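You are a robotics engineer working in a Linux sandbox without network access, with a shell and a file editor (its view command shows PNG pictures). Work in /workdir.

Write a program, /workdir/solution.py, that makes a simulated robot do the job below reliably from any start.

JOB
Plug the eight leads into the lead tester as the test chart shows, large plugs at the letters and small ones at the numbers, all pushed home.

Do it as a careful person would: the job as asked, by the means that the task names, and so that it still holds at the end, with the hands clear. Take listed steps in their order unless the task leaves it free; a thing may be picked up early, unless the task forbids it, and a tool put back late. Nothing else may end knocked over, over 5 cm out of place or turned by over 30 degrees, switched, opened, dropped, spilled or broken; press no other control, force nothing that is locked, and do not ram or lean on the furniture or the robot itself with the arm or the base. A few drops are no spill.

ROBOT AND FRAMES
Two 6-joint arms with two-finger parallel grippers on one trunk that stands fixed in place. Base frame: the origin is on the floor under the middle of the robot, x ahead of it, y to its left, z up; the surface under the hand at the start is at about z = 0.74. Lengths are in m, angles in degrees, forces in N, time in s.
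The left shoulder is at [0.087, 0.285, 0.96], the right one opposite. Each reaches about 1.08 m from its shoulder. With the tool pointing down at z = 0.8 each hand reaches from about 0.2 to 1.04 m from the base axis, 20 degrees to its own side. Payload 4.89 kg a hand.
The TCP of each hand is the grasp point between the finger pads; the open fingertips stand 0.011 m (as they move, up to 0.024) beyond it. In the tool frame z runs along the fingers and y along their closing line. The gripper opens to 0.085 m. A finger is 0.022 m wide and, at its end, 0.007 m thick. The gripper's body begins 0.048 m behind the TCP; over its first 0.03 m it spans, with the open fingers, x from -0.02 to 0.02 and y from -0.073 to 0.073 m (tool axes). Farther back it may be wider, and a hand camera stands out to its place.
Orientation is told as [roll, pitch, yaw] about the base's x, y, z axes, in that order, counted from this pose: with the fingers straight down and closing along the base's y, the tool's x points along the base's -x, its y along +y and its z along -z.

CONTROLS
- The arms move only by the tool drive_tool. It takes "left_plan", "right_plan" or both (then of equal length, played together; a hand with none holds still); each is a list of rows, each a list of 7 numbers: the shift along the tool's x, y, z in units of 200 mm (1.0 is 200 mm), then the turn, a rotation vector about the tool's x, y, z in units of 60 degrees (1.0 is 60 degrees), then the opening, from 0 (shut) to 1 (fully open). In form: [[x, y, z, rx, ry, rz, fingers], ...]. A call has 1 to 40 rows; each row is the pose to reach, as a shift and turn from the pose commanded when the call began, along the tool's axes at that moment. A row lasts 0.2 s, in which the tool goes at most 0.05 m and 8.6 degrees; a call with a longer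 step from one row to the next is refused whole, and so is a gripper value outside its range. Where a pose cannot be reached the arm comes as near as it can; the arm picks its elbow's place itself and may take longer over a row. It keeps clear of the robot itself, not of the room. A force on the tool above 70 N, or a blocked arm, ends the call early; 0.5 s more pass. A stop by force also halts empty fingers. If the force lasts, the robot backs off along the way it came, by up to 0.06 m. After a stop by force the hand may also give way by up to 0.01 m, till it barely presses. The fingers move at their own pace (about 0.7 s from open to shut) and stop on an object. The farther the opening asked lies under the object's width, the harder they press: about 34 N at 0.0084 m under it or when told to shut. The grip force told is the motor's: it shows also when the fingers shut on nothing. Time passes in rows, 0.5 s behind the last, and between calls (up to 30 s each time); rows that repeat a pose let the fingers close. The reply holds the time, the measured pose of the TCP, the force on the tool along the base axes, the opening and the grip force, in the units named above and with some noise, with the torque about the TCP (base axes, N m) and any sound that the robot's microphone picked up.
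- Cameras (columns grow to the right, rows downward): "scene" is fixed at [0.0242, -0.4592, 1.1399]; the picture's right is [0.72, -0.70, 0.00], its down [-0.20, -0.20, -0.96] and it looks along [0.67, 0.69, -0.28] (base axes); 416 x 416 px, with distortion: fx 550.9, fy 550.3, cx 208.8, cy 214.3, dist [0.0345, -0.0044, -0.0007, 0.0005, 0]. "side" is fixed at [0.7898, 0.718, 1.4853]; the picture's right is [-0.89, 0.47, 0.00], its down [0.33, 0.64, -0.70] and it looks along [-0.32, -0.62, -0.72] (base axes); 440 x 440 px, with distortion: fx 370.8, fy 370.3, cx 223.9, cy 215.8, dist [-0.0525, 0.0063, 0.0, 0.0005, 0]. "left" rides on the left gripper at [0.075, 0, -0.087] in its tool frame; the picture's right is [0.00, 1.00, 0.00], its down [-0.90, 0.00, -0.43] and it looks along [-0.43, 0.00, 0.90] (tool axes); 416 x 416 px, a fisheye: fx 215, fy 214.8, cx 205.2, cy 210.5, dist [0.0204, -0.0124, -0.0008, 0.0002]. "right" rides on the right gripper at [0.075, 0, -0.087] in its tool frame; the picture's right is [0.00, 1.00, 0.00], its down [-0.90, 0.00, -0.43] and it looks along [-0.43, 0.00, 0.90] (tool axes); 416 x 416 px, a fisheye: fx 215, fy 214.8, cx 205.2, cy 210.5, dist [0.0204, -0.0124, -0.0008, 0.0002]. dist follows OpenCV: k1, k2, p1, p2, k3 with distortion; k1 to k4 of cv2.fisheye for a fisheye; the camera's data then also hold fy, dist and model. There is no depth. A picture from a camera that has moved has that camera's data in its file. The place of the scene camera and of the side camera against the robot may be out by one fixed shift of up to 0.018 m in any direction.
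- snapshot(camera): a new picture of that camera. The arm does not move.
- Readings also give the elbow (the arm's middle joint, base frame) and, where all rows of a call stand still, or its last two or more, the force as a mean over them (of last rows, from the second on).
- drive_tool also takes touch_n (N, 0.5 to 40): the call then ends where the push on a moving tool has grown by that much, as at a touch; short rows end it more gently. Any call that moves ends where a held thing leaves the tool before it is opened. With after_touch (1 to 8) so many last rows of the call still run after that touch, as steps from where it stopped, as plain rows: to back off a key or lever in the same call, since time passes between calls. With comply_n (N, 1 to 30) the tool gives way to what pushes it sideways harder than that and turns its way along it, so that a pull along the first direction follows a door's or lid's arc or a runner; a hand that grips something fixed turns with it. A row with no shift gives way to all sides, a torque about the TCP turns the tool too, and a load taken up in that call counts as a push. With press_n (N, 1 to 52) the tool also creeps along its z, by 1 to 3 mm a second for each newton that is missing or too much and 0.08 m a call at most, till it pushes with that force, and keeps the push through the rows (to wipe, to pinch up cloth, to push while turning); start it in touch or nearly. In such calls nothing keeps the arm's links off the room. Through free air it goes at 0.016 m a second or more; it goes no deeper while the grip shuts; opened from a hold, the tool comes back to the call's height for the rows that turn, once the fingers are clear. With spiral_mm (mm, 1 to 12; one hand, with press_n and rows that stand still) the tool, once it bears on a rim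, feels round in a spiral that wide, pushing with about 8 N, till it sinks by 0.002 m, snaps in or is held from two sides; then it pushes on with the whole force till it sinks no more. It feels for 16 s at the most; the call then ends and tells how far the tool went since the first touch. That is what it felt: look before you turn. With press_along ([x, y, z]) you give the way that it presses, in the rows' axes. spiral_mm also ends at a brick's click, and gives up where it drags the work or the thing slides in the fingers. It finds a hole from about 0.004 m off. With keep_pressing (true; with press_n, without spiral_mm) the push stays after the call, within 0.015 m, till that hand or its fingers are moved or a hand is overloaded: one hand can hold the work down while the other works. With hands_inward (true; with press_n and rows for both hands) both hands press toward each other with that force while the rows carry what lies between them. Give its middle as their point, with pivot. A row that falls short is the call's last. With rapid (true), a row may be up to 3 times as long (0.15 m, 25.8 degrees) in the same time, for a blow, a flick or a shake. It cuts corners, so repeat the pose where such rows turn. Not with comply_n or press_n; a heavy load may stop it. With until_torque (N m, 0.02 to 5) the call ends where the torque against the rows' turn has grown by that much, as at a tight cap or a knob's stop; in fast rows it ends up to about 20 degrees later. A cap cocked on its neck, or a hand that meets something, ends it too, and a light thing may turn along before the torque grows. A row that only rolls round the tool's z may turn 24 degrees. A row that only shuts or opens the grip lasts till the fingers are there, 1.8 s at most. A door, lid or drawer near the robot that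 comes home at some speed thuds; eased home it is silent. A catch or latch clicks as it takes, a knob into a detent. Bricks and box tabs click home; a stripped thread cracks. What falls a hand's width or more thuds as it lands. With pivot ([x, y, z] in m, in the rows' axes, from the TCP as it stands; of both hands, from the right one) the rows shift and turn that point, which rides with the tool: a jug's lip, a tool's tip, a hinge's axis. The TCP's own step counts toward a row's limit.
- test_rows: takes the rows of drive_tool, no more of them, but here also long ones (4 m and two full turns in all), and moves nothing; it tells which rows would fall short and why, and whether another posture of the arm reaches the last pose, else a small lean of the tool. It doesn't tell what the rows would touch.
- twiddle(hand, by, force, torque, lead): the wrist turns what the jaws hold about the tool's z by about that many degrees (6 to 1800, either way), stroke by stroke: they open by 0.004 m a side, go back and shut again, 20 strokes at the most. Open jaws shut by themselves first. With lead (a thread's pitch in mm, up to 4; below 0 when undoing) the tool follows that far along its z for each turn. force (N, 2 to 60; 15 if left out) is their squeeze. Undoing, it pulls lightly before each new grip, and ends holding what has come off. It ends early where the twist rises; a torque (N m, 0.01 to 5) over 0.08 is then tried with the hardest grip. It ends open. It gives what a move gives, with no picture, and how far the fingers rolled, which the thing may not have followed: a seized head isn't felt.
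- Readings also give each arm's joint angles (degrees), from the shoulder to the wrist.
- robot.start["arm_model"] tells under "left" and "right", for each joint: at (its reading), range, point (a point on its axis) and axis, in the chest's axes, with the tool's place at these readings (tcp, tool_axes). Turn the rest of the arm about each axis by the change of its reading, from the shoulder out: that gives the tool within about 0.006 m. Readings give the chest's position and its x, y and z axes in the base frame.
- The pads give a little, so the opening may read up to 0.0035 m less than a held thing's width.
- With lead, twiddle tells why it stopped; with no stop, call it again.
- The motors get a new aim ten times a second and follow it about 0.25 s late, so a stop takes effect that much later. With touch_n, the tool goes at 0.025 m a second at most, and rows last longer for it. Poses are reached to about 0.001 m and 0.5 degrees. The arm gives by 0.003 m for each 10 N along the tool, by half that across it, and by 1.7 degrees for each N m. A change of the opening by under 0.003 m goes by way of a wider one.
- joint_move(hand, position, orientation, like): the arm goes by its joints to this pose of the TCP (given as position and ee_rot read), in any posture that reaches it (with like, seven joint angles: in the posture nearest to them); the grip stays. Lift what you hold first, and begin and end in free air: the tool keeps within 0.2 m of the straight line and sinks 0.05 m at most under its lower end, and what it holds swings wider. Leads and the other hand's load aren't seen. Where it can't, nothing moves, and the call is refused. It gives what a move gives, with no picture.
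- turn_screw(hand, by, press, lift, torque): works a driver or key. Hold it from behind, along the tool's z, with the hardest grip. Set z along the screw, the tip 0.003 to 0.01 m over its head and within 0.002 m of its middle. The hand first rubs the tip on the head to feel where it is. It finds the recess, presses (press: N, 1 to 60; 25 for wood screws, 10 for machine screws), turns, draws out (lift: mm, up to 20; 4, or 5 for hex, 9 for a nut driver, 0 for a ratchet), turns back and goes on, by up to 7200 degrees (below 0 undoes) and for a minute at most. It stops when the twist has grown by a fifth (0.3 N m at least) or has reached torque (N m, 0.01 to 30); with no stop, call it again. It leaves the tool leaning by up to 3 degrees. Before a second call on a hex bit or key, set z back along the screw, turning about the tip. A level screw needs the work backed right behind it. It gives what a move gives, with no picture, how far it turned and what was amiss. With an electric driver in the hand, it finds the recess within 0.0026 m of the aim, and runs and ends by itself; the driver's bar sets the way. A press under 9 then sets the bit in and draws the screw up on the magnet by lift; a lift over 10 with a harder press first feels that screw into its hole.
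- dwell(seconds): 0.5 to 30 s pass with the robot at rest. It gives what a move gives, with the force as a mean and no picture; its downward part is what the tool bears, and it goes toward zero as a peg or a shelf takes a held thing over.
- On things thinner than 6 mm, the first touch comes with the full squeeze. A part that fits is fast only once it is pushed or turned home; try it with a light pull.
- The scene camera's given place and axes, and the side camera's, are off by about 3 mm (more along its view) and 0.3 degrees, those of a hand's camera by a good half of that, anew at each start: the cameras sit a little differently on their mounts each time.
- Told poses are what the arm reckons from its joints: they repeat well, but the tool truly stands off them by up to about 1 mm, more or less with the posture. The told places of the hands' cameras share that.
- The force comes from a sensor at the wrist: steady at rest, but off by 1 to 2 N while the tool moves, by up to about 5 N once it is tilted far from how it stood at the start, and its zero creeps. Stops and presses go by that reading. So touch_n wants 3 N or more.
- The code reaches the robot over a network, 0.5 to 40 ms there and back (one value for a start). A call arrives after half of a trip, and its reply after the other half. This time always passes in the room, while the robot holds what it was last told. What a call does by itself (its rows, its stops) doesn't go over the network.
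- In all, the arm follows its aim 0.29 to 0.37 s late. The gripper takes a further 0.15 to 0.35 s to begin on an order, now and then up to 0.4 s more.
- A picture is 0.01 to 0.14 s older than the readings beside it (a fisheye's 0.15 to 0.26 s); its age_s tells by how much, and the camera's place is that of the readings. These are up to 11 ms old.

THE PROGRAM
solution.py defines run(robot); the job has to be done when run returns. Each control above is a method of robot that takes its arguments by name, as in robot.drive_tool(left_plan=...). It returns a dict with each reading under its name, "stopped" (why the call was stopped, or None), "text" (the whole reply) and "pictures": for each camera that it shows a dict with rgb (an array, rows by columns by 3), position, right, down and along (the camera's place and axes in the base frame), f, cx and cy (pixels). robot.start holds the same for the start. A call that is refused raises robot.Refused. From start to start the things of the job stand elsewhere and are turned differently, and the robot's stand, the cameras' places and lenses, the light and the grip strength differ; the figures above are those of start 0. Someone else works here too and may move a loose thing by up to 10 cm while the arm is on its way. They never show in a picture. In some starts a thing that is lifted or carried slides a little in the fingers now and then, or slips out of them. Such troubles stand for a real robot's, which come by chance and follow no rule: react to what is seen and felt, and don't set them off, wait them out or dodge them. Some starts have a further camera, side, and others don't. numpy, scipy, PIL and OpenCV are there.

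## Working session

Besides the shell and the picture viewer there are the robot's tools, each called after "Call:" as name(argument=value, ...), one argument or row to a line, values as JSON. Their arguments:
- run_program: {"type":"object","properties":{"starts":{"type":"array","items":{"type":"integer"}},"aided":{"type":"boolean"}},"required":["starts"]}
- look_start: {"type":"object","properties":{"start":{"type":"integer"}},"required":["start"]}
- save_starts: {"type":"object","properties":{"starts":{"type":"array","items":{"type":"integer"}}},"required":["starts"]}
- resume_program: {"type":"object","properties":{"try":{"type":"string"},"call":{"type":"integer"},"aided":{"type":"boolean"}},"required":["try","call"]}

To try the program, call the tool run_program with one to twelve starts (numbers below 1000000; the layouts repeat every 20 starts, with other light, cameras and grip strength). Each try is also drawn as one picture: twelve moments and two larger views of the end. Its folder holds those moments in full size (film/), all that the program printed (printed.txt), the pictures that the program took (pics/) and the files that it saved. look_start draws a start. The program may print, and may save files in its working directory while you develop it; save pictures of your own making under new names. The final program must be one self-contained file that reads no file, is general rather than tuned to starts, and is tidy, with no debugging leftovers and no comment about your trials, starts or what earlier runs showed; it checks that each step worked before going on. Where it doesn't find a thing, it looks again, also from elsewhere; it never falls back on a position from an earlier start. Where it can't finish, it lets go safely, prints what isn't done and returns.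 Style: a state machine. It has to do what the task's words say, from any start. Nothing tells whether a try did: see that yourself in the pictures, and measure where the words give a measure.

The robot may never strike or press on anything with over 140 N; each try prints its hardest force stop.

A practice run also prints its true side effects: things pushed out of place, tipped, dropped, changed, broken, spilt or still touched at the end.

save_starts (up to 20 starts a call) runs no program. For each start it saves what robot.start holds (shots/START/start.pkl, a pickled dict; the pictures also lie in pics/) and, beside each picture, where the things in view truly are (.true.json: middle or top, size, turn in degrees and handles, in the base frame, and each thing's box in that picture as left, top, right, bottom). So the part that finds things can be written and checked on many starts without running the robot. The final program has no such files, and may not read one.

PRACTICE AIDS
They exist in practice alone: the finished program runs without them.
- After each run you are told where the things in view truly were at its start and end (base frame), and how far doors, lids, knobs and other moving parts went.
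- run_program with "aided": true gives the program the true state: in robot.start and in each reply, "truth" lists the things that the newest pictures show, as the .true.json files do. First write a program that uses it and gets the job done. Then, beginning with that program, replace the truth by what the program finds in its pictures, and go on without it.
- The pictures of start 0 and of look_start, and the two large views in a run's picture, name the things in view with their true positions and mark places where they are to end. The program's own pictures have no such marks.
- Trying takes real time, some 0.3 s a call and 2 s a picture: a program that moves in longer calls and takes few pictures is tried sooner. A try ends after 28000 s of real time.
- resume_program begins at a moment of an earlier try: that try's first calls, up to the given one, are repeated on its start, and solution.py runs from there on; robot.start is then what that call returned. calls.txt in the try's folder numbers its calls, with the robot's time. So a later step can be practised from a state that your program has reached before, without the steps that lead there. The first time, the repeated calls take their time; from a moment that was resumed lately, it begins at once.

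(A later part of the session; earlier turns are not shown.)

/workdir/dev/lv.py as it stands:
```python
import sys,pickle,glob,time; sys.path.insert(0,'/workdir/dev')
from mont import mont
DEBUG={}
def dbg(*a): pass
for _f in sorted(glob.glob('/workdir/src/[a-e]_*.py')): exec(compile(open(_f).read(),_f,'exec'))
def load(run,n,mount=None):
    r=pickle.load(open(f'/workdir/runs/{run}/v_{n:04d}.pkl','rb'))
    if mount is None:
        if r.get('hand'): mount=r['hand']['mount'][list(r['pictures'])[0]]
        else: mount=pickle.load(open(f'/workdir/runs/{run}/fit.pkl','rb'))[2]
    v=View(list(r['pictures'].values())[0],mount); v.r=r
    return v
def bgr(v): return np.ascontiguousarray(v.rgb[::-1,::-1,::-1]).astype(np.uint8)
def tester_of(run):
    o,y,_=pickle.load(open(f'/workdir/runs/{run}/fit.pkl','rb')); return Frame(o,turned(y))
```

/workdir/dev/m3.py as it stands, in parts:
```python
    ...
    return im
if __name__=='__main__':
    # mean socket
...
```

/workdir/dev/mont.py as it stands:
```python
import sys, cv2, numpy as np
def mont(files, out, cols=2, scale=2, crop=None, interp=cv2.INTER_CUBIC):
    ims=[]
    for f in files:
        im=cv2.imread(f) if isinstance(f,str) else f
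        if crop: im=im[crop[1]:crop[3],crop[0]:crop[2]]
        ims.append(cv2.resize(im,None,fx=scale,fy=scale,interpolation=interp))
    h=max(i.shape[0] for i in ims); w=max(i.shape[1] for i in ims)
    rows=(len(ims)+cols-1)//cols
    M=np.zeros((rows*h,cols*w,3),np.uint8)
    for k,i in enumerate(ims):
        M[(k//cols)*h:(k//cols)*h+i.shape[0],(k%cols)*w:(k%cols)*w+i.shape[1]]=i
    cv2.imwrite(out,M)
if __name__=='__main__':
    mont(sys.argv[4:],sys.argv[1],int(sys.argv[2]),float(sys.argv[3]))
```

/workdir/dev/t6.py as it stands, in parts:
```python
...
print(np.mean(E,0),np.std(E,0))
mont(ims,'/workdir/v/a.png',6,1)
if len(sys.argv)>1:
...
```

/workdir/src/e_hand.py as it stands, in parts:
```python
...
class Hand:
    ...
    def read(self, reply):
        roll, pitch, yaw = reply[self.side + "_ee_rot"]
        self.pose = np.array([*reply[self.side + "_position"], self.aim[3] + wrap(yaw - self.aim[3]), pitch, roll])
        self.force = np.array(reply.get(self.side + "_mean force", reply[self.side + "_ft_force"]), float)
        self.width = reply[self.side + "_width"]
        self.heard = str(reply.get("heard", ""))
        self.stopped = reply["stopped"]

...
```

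Call:
run_program(
  starts=[3,8],
  aided=true,
)

```text
start 3: the program ran to its end; ended at 521 s after 369 calls; force stops 0; side effects: none; picture: runs/009_start3/film.png
truly, at the start (base frame, m): red test lead middle [0.369, 0.241, 0.743]; red lead large plug middle [0.462, 0.198, 0.747], turned -121.0 degrees; red lead small plug middle [0.404, 0.198, 0.746], turned -121.0 degrees; orange test lead middle [0.413, -0.173, 0.743]; orange lead large plug middle [0.511, -0.199, 0.747], turned -112.0 degrees; orange lead small plug middle [0.457, -0.21, 0.746], turned -111.0 degrees; yellow test lead middle [0.338, 0.056, 0.743]; yellow lead large plug middle [0.437, 0.029, 0.747], turned -120.0 degrees; yellow lead small plug middle [0.38, 0.028, 0.746], turned -120.0 degrees; green test lead middle [0.375, -0.121, 0.743]; green lead large plug middle [0.475, -0.1, 0.747], turned -82.0 degrees; green lead small plug middle [0.429, -0.137, 0.746], turned -88.0 degrees; blue test lead middle [0.365, 0.306, 0.743]; blue lead large plug middle [0.454, 0.256, 0.747], turned -126.0 degrees; blue lead small plug middle [0.397, 0.26, 0.746], turned -126.0 degrees; purple test lead middle [0.336, -0.046, 0.743]
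truly, at the end (base frame, m): red test lead middle [0.474, 0.15, 0.754]; red lead large plug middle [0.524, 0.093, 0.76], turned -85.0 degrees; red lead small plug middle [0.51, 0.111, 0.746], turned -132.0 degrees; orange test lead middle [0.491, 0.039, 0.786]; orange lead large plug middle [0.534, -0.021, 0.761], turned -86.0 degrees; orange lead small plug middle [0.563, 0.058, 0.807], turned -84.0 degrees; yellow test lead middle [0.488, 0.09, 0.782]; yellow lead large plug middle [0.516, 0.167, 0.761], turned -81.0 degrees; yellow lead small plug middle [0.559, 0.096, 0.807], turned -85.0 degrees; green test lead middle [0.498, -0.037, 0.786]; green lead large plug middle [0.542, -0.096, 0.761], turned -85.0 degrees; green lead small plug middle [0.57, -0.018, 0.807], turned -84.0 degrees; blue test lead middle [0.493, 0.086, 0.765]; blue lead large plug middle [0.52, 0.131, 0.761], turned -86.0 degrees; blue lead small plug middle [0.499, 0.145, 0.748], turned -1.0 degrees; purple test lead middle [0.488, -0.062, 0.782]
(2, 'large') at [-0.105  0.002  0.008] [-36.  -0.  -1.] 0.99 w 0.0199 [-0.0 [-12.  -3.   3.] True] 
(4, 'large') at [-0.067  0.226  0.008] [-42.   0.  -4.] 0.98 w 0.0199 [-0.6 [-13.  -4.   3.] True] 
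(0, 'large') at [-0.065  0.167  0.008] [-33.   0.  -3.] 0.98 w 0.0199 [0.0 [-13.  -1.   2.] True] 
(7, 'large') at [-0.128  0.097  0.011] [-2. -2. 85.] 0.95 w 0.0206 [-10.8 [-4.  1.  1.] False] [-4.4 [ 3. -0.  0.] False] [-11.5 [-1. -1.  0.] False] [-11.6 [-2.  0. -0.] False] 
(7, 'large') at [-0.174  0.021  0.009] [-2.  3. -3.] 0.98 w 0.0199 [1.6 [-9. -3. -1.] True] 
(5, 'large') at [-0.113 -0.054  0.008] [ 8. -1. -2.] 0.98 w 0.0199 [0.5 [-12.  -1.   3.] True] 
(1, 'large') at [-0.054 -0.232  0.008] [-27.   1.  -3.] 0.97 w 0.0199 [0.7 [-11.   0.   2.] True] 
(6, 'large') at [-0.241 -0.248  0.007] [-7. -1. -2.] 0.98 w 0.0199 [0.6 [-11.  -2.  -2.] True] 
(3, 'large') at [-0.08  -0.129  0.005] [ 3. -1. -4.] 0.95 w 0.0199 [1.3 [-10.  -1.   2.] True] 
(3, 'small') at [-0.085 -0.17   0.007] [-24.  -0.  -3.] 0.98 w 0.0147 [-0.7 [-12.   1.  -2.] True] 
(6, 'small') at [-0.176 -0.184  0.006] [-94.  -1.  -0.] 0.99 w 0.015 [0.1 [-9. -0. -3.] True] 
(1, 'small') at [-0.109 -0.182  0.007] [-57.   0.  -5.] 0.97 w 0.015 [0.1 [-10.  -1.  -3.] True] 
(5, 'small') at [-0.132 -0.088  0.006] [-67.  -2.  -1.] 0.99 w 0.015 [-0.7 [-12.   1.   0.] True] 
(7, 'small') at [-0.015  0.018  0.02 ] [-1. -1. 41.] 0.7 w 0.0199 
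(7, 'small') at [-0.142  0.051  0.007] [111.  23.  -3.] 0.93 w 0.015 [-9.3 [-3.  0.  0.] True] 
not found (0, 'small')
not found (0, 'small')
not found (4, 'small')
not found (4, 'small')
(2, 'small') at [-0.21   0.001  0.006] [-162.   -1.   -1.] 0.99 w 0.0147 [-9.2 [-2.  0. -0.] False] [-9.1 [-1. -0. -0.] False] [-1.0 [-15.  -1.   4.] True] 
14 done

start 8: the program ran to its end; ended at 527 s after 369 calls; force stops 0; side effects: none; picture: runs/009_start8/film.png
truly, at the start (base frame, m): red test lead middle [0.413, 0.201, 0.743]; red lead large plug middle [0.513, 0.215, 0.747], turned -104.0 degrees; red lead small plug middle [0.458, 0.198, 0.746], turned -104.0 degrees; orange test lead middle [0.345, -0.204, 0.743]; orange lead large plug middle [0.446, -0.224, 0.747], turned -107.0 degrees; orange lead small plug middle [0.39, -0.238, 0.746], turned -108.0 degrees; yellow test lead middle [0.336, -0.005, 0.743]; yellow lead large plug middle [0.438, -0.016, 0.747], turned -103.0 degrees; yellow lead small plug middle [0.383, -0.035, 0.746], turned -103.0 degrees; green test lead middle [0.304, -0.123, 0.743]; green lead large plug middle [0.401, -0.157, 0.747], turned -116.0 degrees; green lead small plug middle [0.344, -0.163, 0.746], turned -116.0 degrees; blue test lead middle [0.312, 0.202, 0.743]; blue lead large plug middle [0.4, 0.254, 0.747], turned -66.0 degrees; blue lead small plug middle [0.368, 0.207, 0.746], turned -66.0 degrees; purple test lead middle [0.382, -0.087, 0.743]
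truly, at the end (base frame, m): red test lead middle [0.467, 0.13, 0.773]; red lead large plug middle [0.547, 0.061, 0.761], turned -100.0 degrees; red lead small plug middle [0.475, 0.162, 0.723], turned -169.0 degrees; orange test lead middle [0.432, -0.04, 0.749]; orange lead large plug middle [0.528, -0.052, 0.761], turned -100.0 degrees; orange lead small plug middle [0.475, -0.006, 0.748], turned -50.0 degrees; yellow test lead middle [0.498, 0.092, 0.784]; yellow lead large plug middle [0.56, 0.136, 0.761], turned -99.0 degrees; yellow lead small plug middle [0.581, 0.055, 0.808], turned -100.0 degrees; green test lead middle [0.479, -0.062, 0.776]; green lead large plug middle [0.515, -0.126, 0.761], turned -100.0 degrees; green lead small plug middle [0.468, -0.113, 0.746], turned -158.0 degrees; blue test lead middle [0.512, 0.111, 0.796]; blue lead large plug middle [0.553, 0.098, 0.761], turned -99.0 degrees; blue lead small plug middle [0.588, 0.093, 0.807], turned -100.0 degrees; purple test lead middle [0.478, -0.08, 0.767]
(2, 'large') at [-0.107 -0.038  0.006] [-3.  0. -0.] 0.98 w 0.02 [0.2 [-11.   0.   3.] True] 
(4, 'large') at [-0.19   0.223  0.006] [34. -1.  0.] 0.97 w 0.02 [1.3 [-9. -1.  4.] True] 
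(0, 'large') at [-0.073  0.203  0.007] [-5.  0. -1.] 0.97 w 0.02 [0.6 [-11.  -0.   3.] True] 
not found (7, 'large')
not found (7, 'large')
(5, 'large') at [-0.054 -0.084  0.007] [12. -2. -0.] 0.97 w 0.02 [1.1 [-11.  -0.   3.] True] 
(1, 'large') at [-0.064 -0.241  0.007] [-8.  0. -1.] 0.97 w 0.02 [0.4 [-11.   0.   2.] True] 
(6, 'large') at [-0.049 -0.323  0.006] [-0. -1.  0.] 0.97 w 0.02 [-0.0 [-13.   2.   4.] True] 
(3, 'large') at [-0.11  -0.172  0.007] [-59.  -1.   0.] 0.92 w 0.02 [-8.6 [-3.  0. -1.] False] [-8.9 [-3. -0. -1.] False] [-8.9 [-2.  0. -0.] False] [1.1 [-11.  -0.   1.] True] 
(3, 'small') at [-0.106 -0.172  0.006] [-48.  -1.  -0.] 0.89 w 0.0 
(3, 'small') at [-0.103 -0.171  0.006] [-47.  -1.  -1.] 0.89 w 0.0 
(6, 'small') at [-0.09  -0.108  0.007] [-37.   7.  92.] 0.92 w 0.0151 [-3.8 [-2. -1.  0.] False] [-8.7 [ 0.  0. -3.] False] [-9.3 [-3. -0. -1.] False] [-9.6 [-3. -0. -1.] False] 
(6, 'small') at [-0.126 -0.175  0.008] [-65.   7.  86.] 0.68 w 0.0 
(1, 'small') at [-0.123 -0.15   0.006] [-61.  -0.   1.] 0.91 w 0.0 
(1, 'small') at [-0.125 -0.151  0.005] [-62.  -0.   1.] 0.92 w 0.0148 [2.4 [-5.  0.  0.] False] [2.5 [-4. -0.  0.] False] [2.5 [-4. -0.  0.] False] [2.5 [-4. -0. -1.] False] 
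(5, 'small') at [-0.109 -0.086  0.008] [ 2.  4. 15.] 0.98 w 0.0151 [0.7 [-9. -1. -2.] True] 
(7, 'small') at [-0.173  0.056  0.005] [45. 22. -0.] 0.89 w 0.0151 [-2.3 [-1. -0. -1.] True] 
(0, 'small') at [-0.084  0.139  0.006] [7. 2. 1.] 0.99 w 0.002 
not found (0, 'small')
(4, 'small') at [-0.185  0.145  0.006] [115.   1.  -3.] 0.99 w 0.0151 [1.2 [-12.  -0.  -2.] True] 
(2, 'small') at [-0.055  0.024  0.007] [-30.   6.  -0.] 0.99 w 0.0151 [0.8 [-11.  -0.   1.] True] 
11 done
```

```bash
cd /workdir && ls runs/009_start3 | head -20 && grep -n -A28 "== inspect (7, 'large')" runs/009_start3/log.txt | head -60 | cut -c1-220
```

```text
calls.txt
film
film.png
log.txt
pics
printed.txt
solution.py
v_0003.pkl
v_0005.pkl
v_0007.pkl
v_0009.pkl
v_0011.pkl
v_0013.pkl
v_0015.pkl
v_0017.pkl
v_0022.pkl
v_0024.pkl
v_0031.pkl
v_0033.pkl
v_0035.pkl
145:== inspect (7, 'large')
146-  [70] t=99.5 (2s) l n=5  p=[0.4259, 0.1802, 0.8575] r=[0.0, -0.1, 5.4] F=[0.11, -0.06, 0.02] w=0.0851  
147-  [71] snap left
148-  [72] t=101.2 (2s) l n=5  p=[0.4357, 0.0705, 0.857] r=[0.0, -0.1, 5.3] F=[0.23, -0.66, 0.14] w=0.0851  
149-  [73] snap left
150-    fit [0.4067 0.1231 0.7474] [ 5. -3.  2.] 0.948 0.0783
151-    fit [0.4056 0.1218 0.7511] [ 4. -6. 65.] 0.927 0.0948
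152-    fit [0.4064 0.1236 0.7488] [  5.  -1. -52.] 0.839 0.1232
153-    fit [0.4056 0.1223 0.7508] [ 4. -2. 85.] 0.955 0.0735
154-== grasp (7, 'large')
155-  [74] t=103.6 (3s) l n=3  p=[0.4033, 0.1224, 0.7882] r=[0.1, 0.0, 3.8] F=[0.4, -0.3, 0.8] w=0.0315  
156-  [75] t=104.9 (5s) l n=1 {'touch_n': 6} p=[0.4037, 0.1222, 0.7711] r=[0.2, 0.0, 3.8] F=[0.3, 0.5, 3.7] w=0.0315  
157-  [76] t=110.6 (15s) l n=1  p=[0.404, 0.1223, 0.7714] r=[0.2, -0.1, 3.7] F=[0.68, 0.38, 4.56] w=0.0206  
158-== carry (7, 'large')
159-  [77] t=112.0 (5s) l n=4  p=[0.4046, 0.1225, 0.809] r=[0.2, -0.1, 3.6] F=[2.37, 0.47, -1.1] w=0.0206  
160-  [78] snap left
161-  [79] t=114.3 (10s) l n=8  p=[0.491, 0.0527, 0.8091] r=[0.1, 0.1, 5.1] F=[-1.19, 3.7, -0.34] w=0.0206  
162-  [80] snap left
163-  [81] t=115.8 (7s) l n=4  p=[0.5102, 0.0544, 0.7805] r=[0.1, 0.2, 5.1] F=[-3.7, 2.5, 2.8] w=0.0206  
164-== insert (7, 'large')
165-  [82] t=117.8 (11s) l n=12 {'touch_n': 16} p=[0.5152, 0.0548, 0.7799] r=[0.0, 0.8, 4.8] F=[-4.3, 0.8, 1.4] w=0.0203  stopped in row 8 (left hand): the force on the tool changed by as much as was asked; the commanded
166-  [83] t=118.7 (4s) l n=1  p=[0.5117, 0.0534, 0.7836] r=[0.0, -0.8, 5.5] F=[-0.6, 0.8, 0.9] w=0.0203  
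167-  [84] t=121.2 (8s) l n=12 {'touch_n': 16} p=[0.5216, 0.0551, 0.7836] r=[-0.2, -0.5, 6.0] F=[2.6, 0.0, 0.5] w=0.0203  stopped in row 10 (left hand): the force on the tool changed by as much as was asked; the commande
168-  [85] t=122.0 (3s) l n=1  p=[0.5105, 0.0539, 0.7768] r=[0.4, -0.2, 5.1] F=[0.0, 0.7, 2.3] w=0.0199  
169-  [86] t=124.0 (6s) l n=12 {'touch_n': 16} p=[0.5146, 0.0537, 0.7772] r=[0.0, 0.4, 5.6] F=[-1.4, -0.8, 0.2] w=0.0199  stopped in row 7 (left hand): the force on the tool changed by as much as was asked; the commanded
170-  [87] t=124.8 (3s) l n=1  p=[0.5112, 0.0537, 0.7858] r=[0.2, -0.7, 5.6] F=[0.5, 0.1, -0.2] w=0.0199  
171-  [88] t=126.7 (7s) l n=12 {'touch_n': 16} p=[0.5144, 0.0543, 0.785] r=[0.1, -0.2, 5.6] F=[-1.8, -0.1, -0.1] w=0.0199  stopped in row 7 (left hand): the force on the tool changed by as much as was asked; the commande
172-  [89] t=127.5 (3s) l n=1  p=[0.5122, 0.0536, 0.7811] r=[0.1, -0.2, 5.6] F=[0.5, -0.4, 0.6] w=0.0199  
173-  [90] t=129.0 (6s) l n=4  p=[0.3622, 0.0396, 0.7793] r=[0.0, -0.5, 5.5] F=[0.9, -0.3, 0.0] w=0.0199  
--
188:== inspect (7, 'large')
189-  [96] t=137.7 (2s) l n=5  p=[0.3886, 0.0977, 0.857] r=[0.3, -0.4, 4.2] F=[0.14, -0.41, 0.03] w=0.0851  
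190-  [97] snap left
191-  [98] t=139.5 (1s) l n=5  p=[0.3971, -0.0116, 0.8571] r=[0.3, -0.4, 4.2] F=[0.32, -0.78, 0.05] w=0.0851  
192-  [99] snap left
193-    fit [0.3675 0.042  0.7488] [ 3.  3. -3.] 0.976 0.0648
194-    fit [0.367 0.041 0.751] [ 4.  1. 54.] 0.944 0.084
195-    fit [0.3675 0.042  0.7488] [ 3.  3. -3.] 0.976 0.0649
196-    fit [0.3665 0.0416 0.7513] [ 5.  2. 86.] 0.92 0.1057
197-== grasp (7, 'large')
198-  [100] t=141.1 (2s) l n=3  p=[0.3658, 0.042, 0.7843] r=[0.0, -0.7, 3.3] F=[0.2, 0.3, 0.6] w=0.0325  
199-  [101] t=142.4 (3s) l n=1 {'touch_n': 6} p=[0.3663, 0.0414, 0.7668] r=[0.0, -0.7, 3.3] F=[0.5, -0.4, 2.0] w=0.0325  
200-  [102] t=143.7 (3s) l n=1  p=[0.3665, 0.0419, 0.7673] r=[0.2, -0.7, 3.2] F=[0.34, 1.11, 4.01] w=0.0199  
201-== carry (7, 'large')
202-  [103] t=145.3 (3s) l n=5  p=[0.3661, 0.0413, 0.8085] r=[0.0, -0.7, 3.3] F=[-0.09, 0.1, -0.26] w=0.0199  
203-  [104] snap left
204-  [105] t=147.8 (5s) l n=9  p=[0.4917, 0.0521, 0.8099] r=[-0.1, -0.6, 5.6] F=[-0.07, -0.36, -0.16] w=0.0199  
205-  [106] snap left
206-  [107] t=149.3 (2s) l n=4  p=[0.5117, 0.0536, 0.7809] r=[-0.2, -0.6, 5.6] F=[-0.2, -0.2, 0.4] w=0.0199  
207-== insert (7, 'large')
208-  [108] t=152.3 (6s) l n=12 {'touch_n': 16} p=[0.5276, 0.0548, 0.7803] r=[0.0, 0.0, 5.3] F=[-9.17, -3.61, -1.02] w=0.0199 snap 
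209-  [109] t=153.2 (1s) l n=1  p=[0.5275, 0.0547, 0.7802] r=[0.1, -0.2, 5.4] F=[-3.7, -0.6, -2.0] w=0.0199  
210-  [110] t=154.4 (1s) l n=1  p=[0.5274, 0.0546, 0.7814] r=[0.1, -0.3, 5.4] F=[-0.92, -0.31, -0.41] w=0.028  
211-  [111] t=156.1 (1s) l n=5  p=[0.5272, 0.0547, 0.9005] r=[0.0, -0.5, 5.4] F=[0.6, -0.1, -0.4] w=0.028  
212-== choose (7, 'large')
213-== find_plug (5, 'large')
214-  [112] t=157.5 (2s) l n=4  p=[0.5102, -0.027, 0.913] r=[0.2, -0.4, -0.1] F=[0.33, -0.39, 0.24] w=0.0851  
215-  [113] snap left
216-    spot [0.321 0.032] small 0.96 0.98 [0.82 0.68 0.24] 2 -162
```

View /workdir/runs/009_start3/film.png

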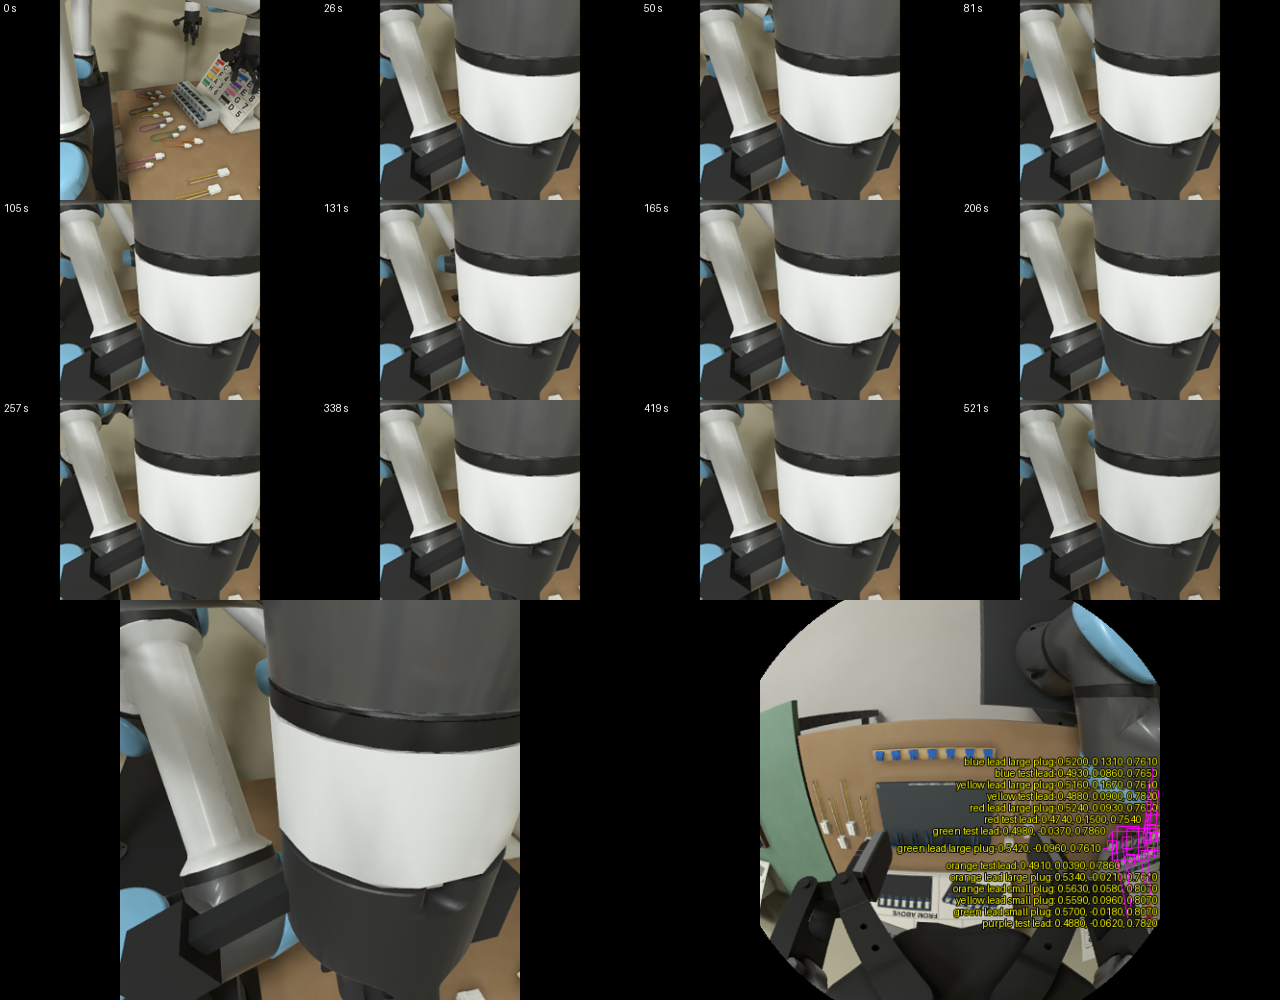

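```bash
cd /workdir && for r in 009_start3 009_start8; do python - <<E
import re
t=[int(x) for x in re.findall(r't=[\d.]+ \((\d+)s\)',open('runs/$r/log.txt').read())]
print(sum(t),len(t),open('runs/$r/log.txt').read().count('snap left'))
E
done; ls -l --time-style=full-iso runs/009_start3 | sed -n '2,10p'; cat > dev/seq.py <<'E'
# seq.py run state[,state] [cols scale] [from to] : montage of the pictures taken in these states
from lv import *
import re
def shots(run):
    st=None; out=[]
    for l in open(f'/workdir/runs/{run}/log.txt'):
        if l.startswith('=='): st=l[3:].strip()
        m=re.match(r'\s+\[(\d+)\] snap',l)
        if m: out.append((int(m.group(1)),st))
    return out
if __name__=='__main__':
    run=sys.argv[1]; sel=sys.argv[2].split(','); cols=int(sys.argv[3]); sc=float(sys.argv[4])
    lo,hi=(int(sys.argv[5]),int(sys.argv[6])) if len(sys.argv)>6 else (0,1e9)
    crop=eval(sys.argv[7]) if len(sys.argv)>7 else (0,0,416,416)
    ims=[]
    for n,st in shots(run):
        if (st.split()[0] in sel or str(n) in sel or sel==['all']) and lo<=n<=hi:
            im=np.ascontiguousarray(bgr(load(run,n))[crop[1]:crop[3],crop[0]:crop[2]])
            im=cv2.resize(np.uint8(255*(im/255)**0.8),None,fx=sc,fy=sc,interpolation=cv2.INTER_CUBIC)
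            cv2.putText(im,f'{n} '+re.sub(r"[(),']",'',st),(3,13),0,0.45,(0,255,255),1,cv2.LINE_AA); ims.append(im)
    print(len(ims)); mont(ims,sys.argv[8] if len(sys.argv)>8 else '/workdir/v/a.png',cols,1)
E
cd dev && python seq.py 009_start3 find_plug,finish 5 0.9 0 290 "(20,90,396,416)"
```

```text
880 254 115
980 258 111
-rw-r--r-- 1 agent agent   8075 1970-01-01 00:00:00.000000000 +0000 calls.txt
drwxr-xr-x 2 agent agent   4096 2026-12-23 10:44:22.971429933 +0000 film
-rw-r--r-- 1 agent agent 874298 1970-01-01 00:00:00.000000000 +0000 film.png
-rw-r--r-- 1 agent agent  54623 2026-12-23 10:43:59.386431647 +0000 log.txt
drwxr-xr-x 2 agent agent  12288 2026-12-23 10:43:59.377910404 +0000 pics
-rw-r--r-- 1 agent agent   1770 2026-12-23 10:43:59.386431647 +0000 printed.txt
-rw-r--r-- 1 agent agent  37618 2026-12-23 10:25:58.739009689 +0000 solution.py
-rw-r--r-- 1 agent agent 523850 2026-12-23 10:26:06.088547091 +0000 v_0003.pkl
-rw-r--r-- 1 agent agent 523850 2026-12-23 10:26:11.587285365 +0000 v_0005.pkl
19
```

View /workdir/v/a.png

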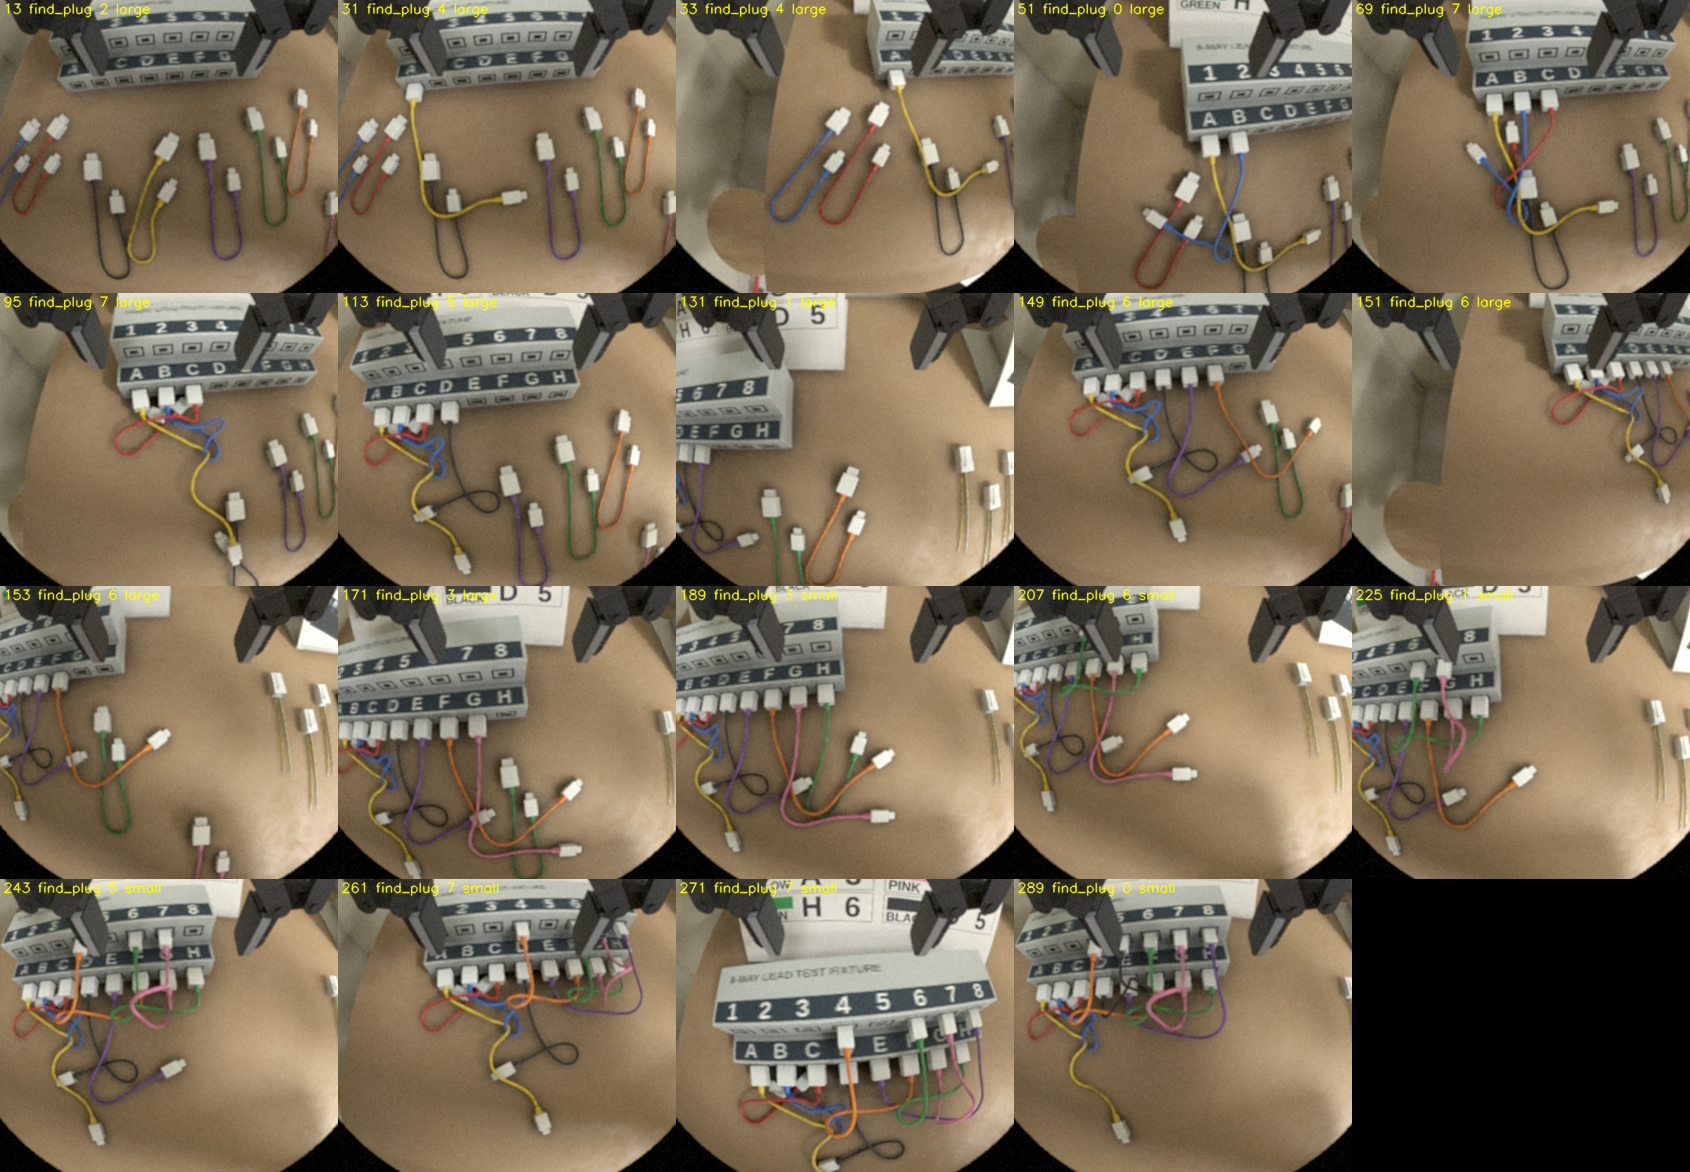

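```bash
cd /workdir/dev && python seq.py 009_start8 find_plug,finish 5 0.9 0 400 "(20,90,396,416)"; grep -n "== find_plug" ../runs/009_start8/log.txt | wc -l
```

```text
44
21
```

View /workdir/v/a.png

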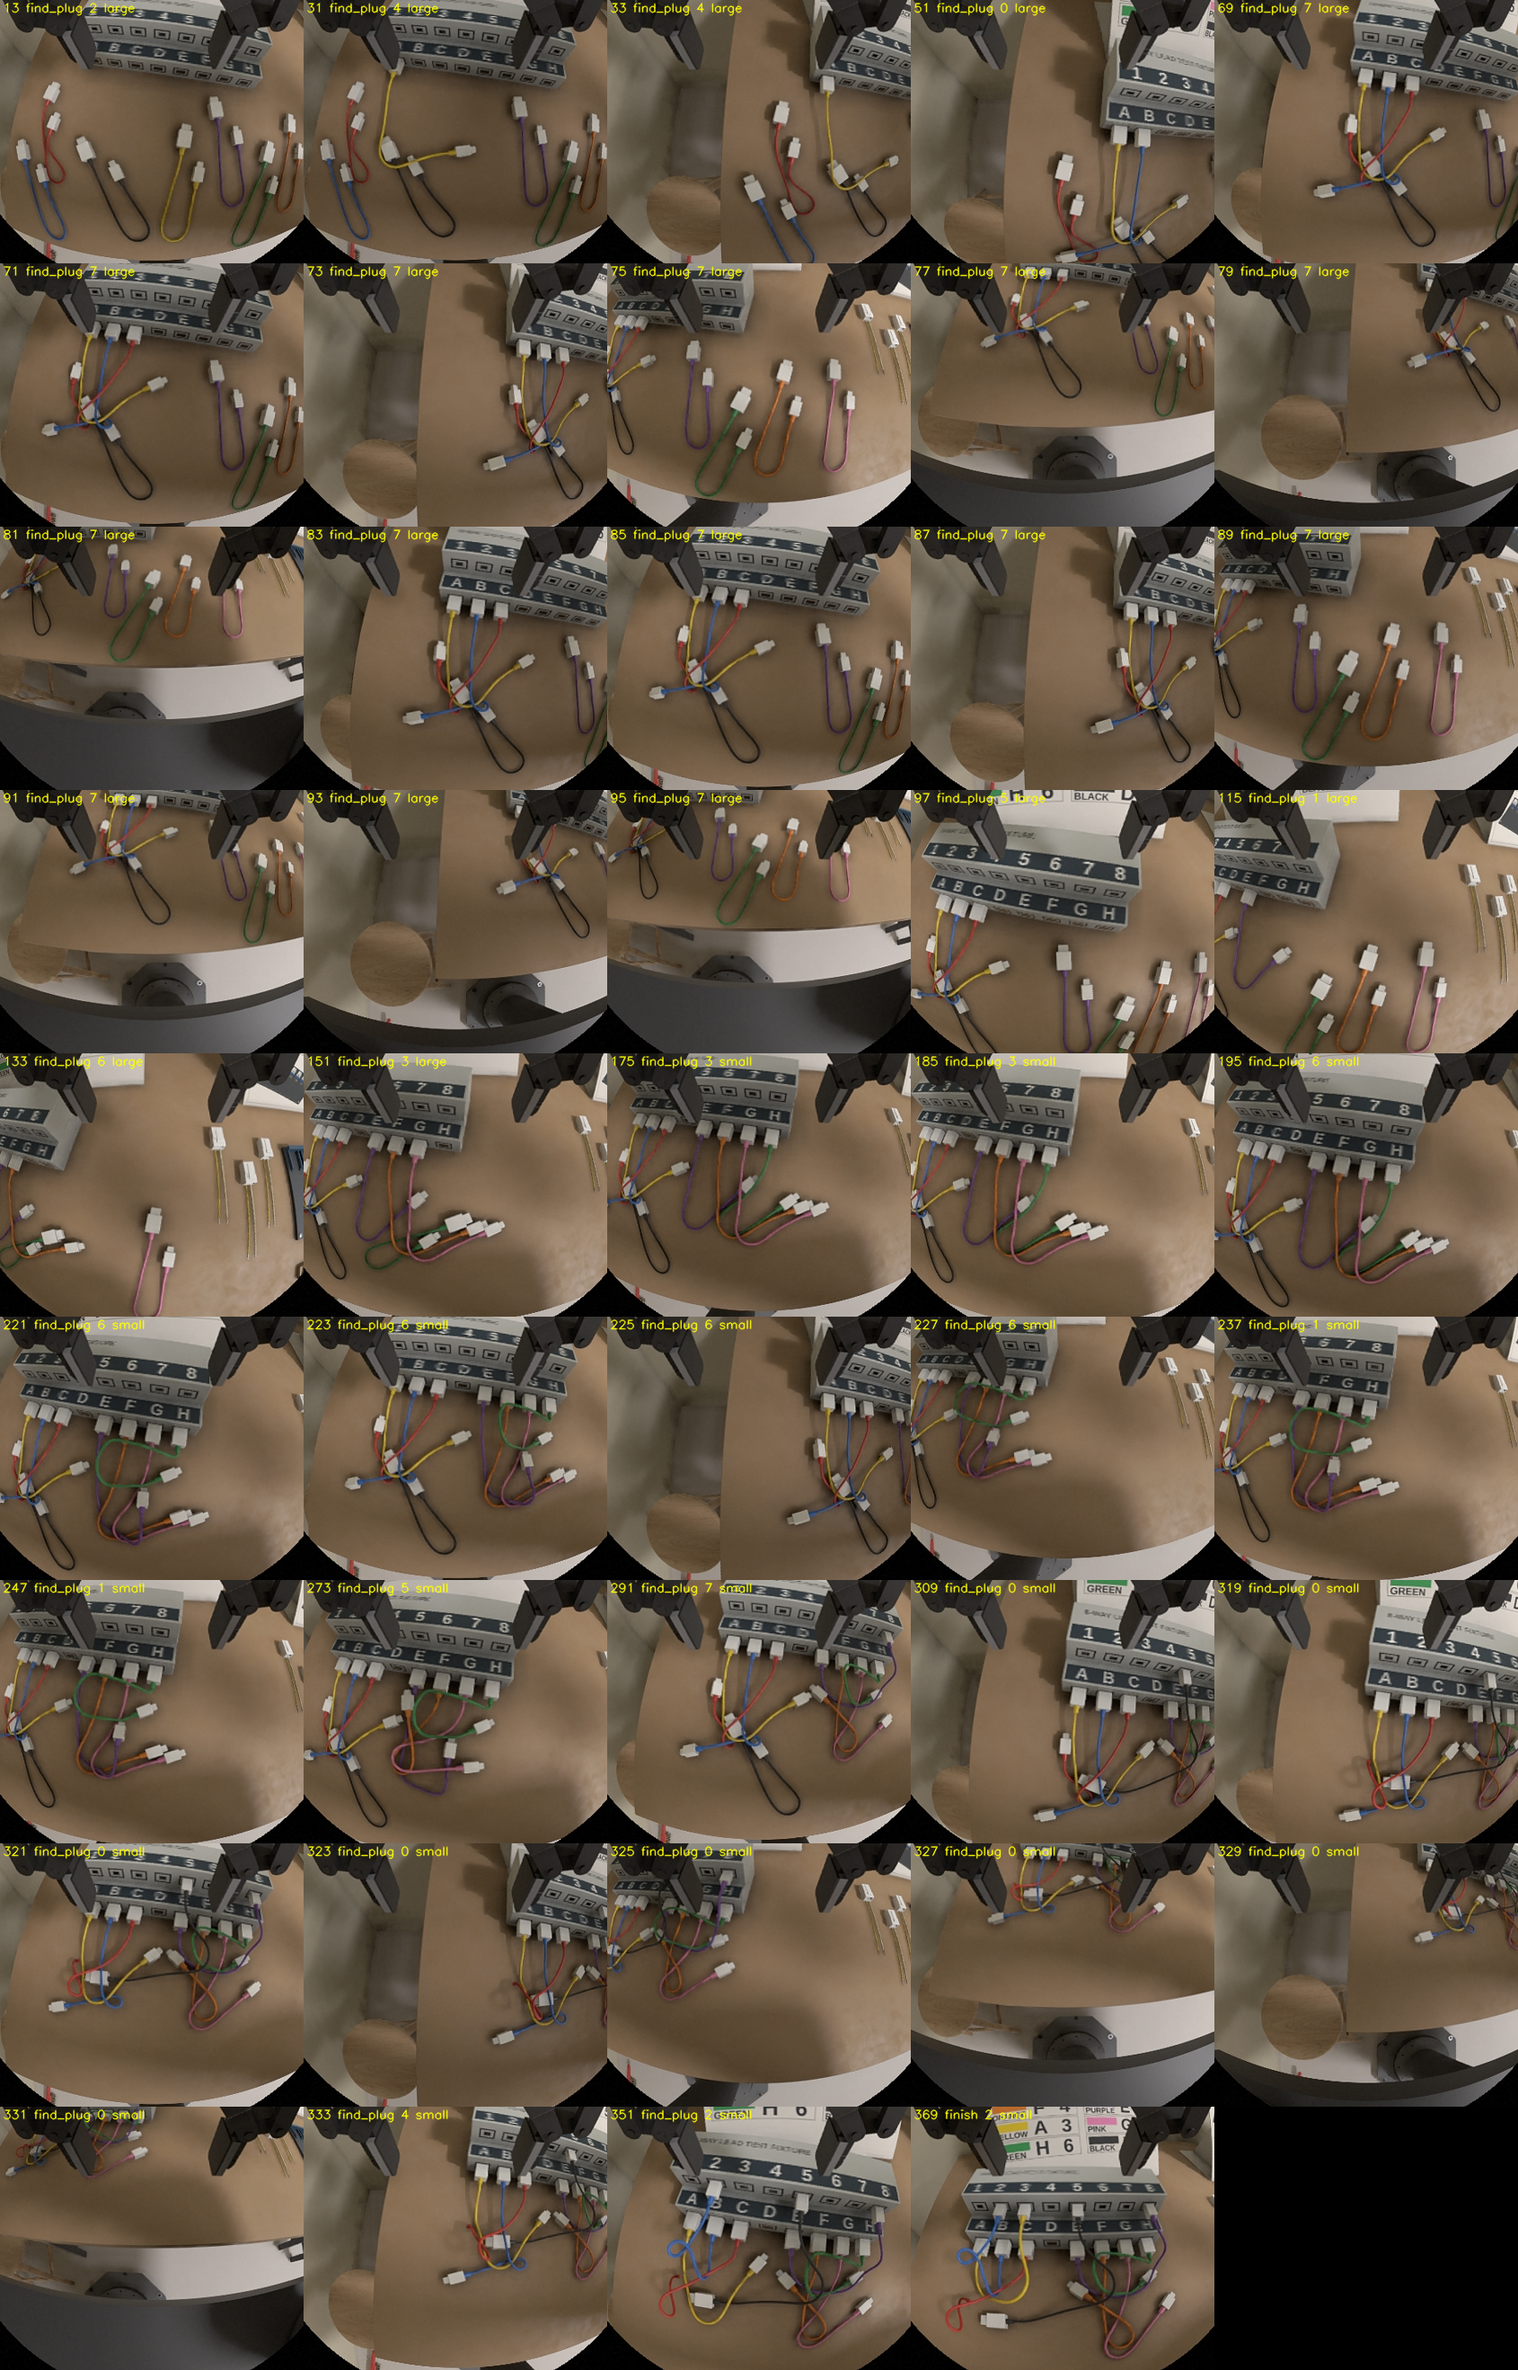

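```bash
cd /workdir && grep -v "spot" runs/009_start8/log.txt | awk '/\[30[89]\]/,/\[319\]/' | cut -c1-200; grep -v "spot" runs/009_start8/log.txt | awk '/\[251\]/,/\[270\]/' | cut -c1-170; cd dev; python seq.py 009_start8 carry 10 1.3 0 400 "(148,100,268,230)" /workdir/v/a.png; python seq.py 009_start3 carry 10 1.3 0 400 "(148,100,268,230)" /workdir/v/b.png; python -c "
from mont import *
a=cv2.imread('/workdir/v/a.png');b=cv2.imread('/workdir/v/b.png');cv2.imwrite('/workdir/v/a.png',np.vstack([a,b]))"
```

```text
  [308] t=443.2 (2s) l n=6  p=[0.5591, 0.1567, 0.9124] r=[-0.2, 0.2, 0.1] F=[-0.7, 0.33, -0.89] w=0.0851  
  [309] snap left
== inspect (0, 'small')
  [310] t=445.4 (2s) l n=4  p=[0.5187, 0.2084, 0.856] r=[-0.1, -0.1, -3.0] F=[-0.53, -0.12, -0.78] w=0.0851  
  [311] snap left
  [312] t=447.2 (2s) l n=5  p=[0.513, 0.0983, 0.8559] r=[0.0, -0.1, -3.0] F=[-0.02, -0.6, -0.66] w=0.0851  
  [313] snap left
    fit [0.4904 0.1544 0.7454] [-3.  2.  1.] 0.987 0.0459
    fit [0.4897 0.1538 0.747 ] [-3.  3. 70.] 0.927 0.0907
    fit [0.4895 0.1553 0.7479] [ -3.   1. -68.] 0.908 0.0937
    fit [0.4891 0.1545 0.7483] [-2.  4. 90.] 0.972 0.055
== grasp (0, 'small')
  [314] t=449.3 (2s) l n=3  p=[0.4884, 0.1549, 0.7834] r=[-0.3, 0.0, -3.0] F=[-0.2, -0.3, -0.8] w=0.0272  
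  [315] t=450.7 (5s) l n=1 {'touch_n': 6} p=[0.4886, 0.1549, 0.7654] r=[-0.3, 0.0, -3.0] F=[-0.1, -0.3, -0.1] w=0.0272  
  [316] t=452.1 (8s) l n=1  p=[0.4896, 0.1542, 0.7669] r=[-0.4, -0.2, -3.0] F=[0.69, -1.46, 1.18] w=0.002  
  [317] t=454.2 (11s) l n=1  p=[0.49, 0.1537, 0.7676] r=[-0.5, -0.2, -3.0] F=[-0.14, -0.47, -0.5] w=0.0272  
== choose (0, 'small')
== find_plug (0, 'small')
  [318] t=456.3 (8s) l n=7  p=[0.5655, 0.1552, 0.9124] r=[0.2, -0.1, -0.1] F=[-0.21, -0.12, -0.55] w=0.0851  
  [319] snap left
  [251] snap left
    fit [ 0.4009 -0.1253  0.7452] [-72.  -0.   1.] 0.917 0.0717
    fit [ 0.3998 -0.125   0.7473] [-72.  -0.  63.] 0.882 0.0953
    fit [ 0.4011 -0.1251  0.7464] [-72.  -2. -52.] 0.868 0.1139
    fit [ 0.4002 -0.1246  0.7477] [-71.   1.  86.] 0.935 0.0782
== grasp (1, 'small')
  [252] t=364.0 (2s) l n=3  p=[0.4004, -0.123, 0.7845] r=[0.1, -0.3, -72.0] F=[-0.6, -0.2, -0.2] w=0.0268  
  [253] t=365.4 (3s) l n=1 {'touch_n': 6} p=[0.4006, -0.1232, 0.7725] r=[0.0, -0.3, -72.0] F=[-0.6, 0.4, 0.4] w=0.0268  stopped in row 1 (left hand): the force on the too
  [254] t=366.7 (3s) l n=1  p=[0.4006, -0.1231, 0.7735] r=[0.0, -0.3, -72.0] F=[-0.61, 0.19, 1.03] w=0.0148  
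== carry (1, 'small')
  [255] t=368.6 (5s) l n=6  p=[0.4002, -0.1226, 0.8449] r=[0.0, -0.3, -72.0] F=[-0.51, 0.21, -1.03] w=0.0148  
  [256] snap left
  [257] t=372.2 (12s) l n=13  p=[0.5408, 0.023, 0.8454] r=[0.4, 0.0, -10.0] F=[-0.51, -0.17, -0.78] w=0.0  stopped in row 13 (left hand): the held thing left the tool; th
  [258] snap left
  [259] t=373.8 (2s) l n=3  p=[0.5606, 0.0202, 0.8276] r=[0.0, 0.2, -10.0] F=[-0.6, 0.4, -0.8] w=0.0  
== insert (1, 'small')
  [260] t=376.7 (4s) l n=11 {'touch_n': 16} p=[0.5758, 0.0171, 0.8274] r=[-0.1, 0.3, -10.0] F=[-4.56, 1.3, 0.24] w=0.0  
  [261] t=377.5 (2s) l n=1  p=[0.5608, 0.0203, 0.8302] r=[-0.1, 0.1, -10.0] F=[0.4, 0.3, -0.9] w=0.0  
  [262] t=380.4 (5s) l n=11 {'touch_n': 16} p=[0.5758, 0.017, 0.8301] r=[-0.1, 0.3, -10.0] F=[-4.29, 0.69, 0.04] w=0.0  
  [263] t=381.2 (1s) l n=1  p=[0.5607, 0.0202, 0.8245] r=[-0.1, 0.2, -9.9] F=[0.0, 0.1, -0.7] w=0.0  
  [264] t=384.1 (4s) l n=11 {'touch_n': 16} p=[0.5759, 0.0174, 0.8243] r=[-0.1, 0.2, -10.0] F=[-4.08, 0.25, 0.14] w=0.0  
  [265] t=384.9 (3s) l n=1  p=[0.5604, 0.0202, 0.8328] r=[-0.1, 0.1, -9.9] F=[-0.2, -0.2, -0.8] w=0.0  
  [266] t=387.8 (5s) l n=11 {'touch_n': 16} p=[0.576, 0.0176, 0.8329] r=[-0.1, 0.3, -10.0] F=[-4.16, 0.67, -0.86] w=0.0  
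  [267] t=388.8 (2s) l n=1  p=[0.5607, 0.0202, 0.8277] r=[-0.1, 0.2, -10.0] F=[0.1, 0.0, -0.9] w=0.0  
  [268] t=390.2 (2s) l n=4  p=[0.4131, 0.0456, 0.8272] r=[-0.1, 0.0, -10.0] F=[-0.1, 0.0, -0.8] w=0.0  
  [269] t=391.3 (1s) l n=2  p=[0.4128, 0.0453, 0.7701] r=[-0.1, 0.2, -10.0] F=[-0.1, -0.1, -0.1] w=0.0  
  [270] t=392.5 (2s) l n=1  p=[0.4128, 0.0454, 0.7701] r=[-0.1, 0.2, -10.0] F=[-0.13, -0.02, -0.3] w=0.0229  
26
30
```

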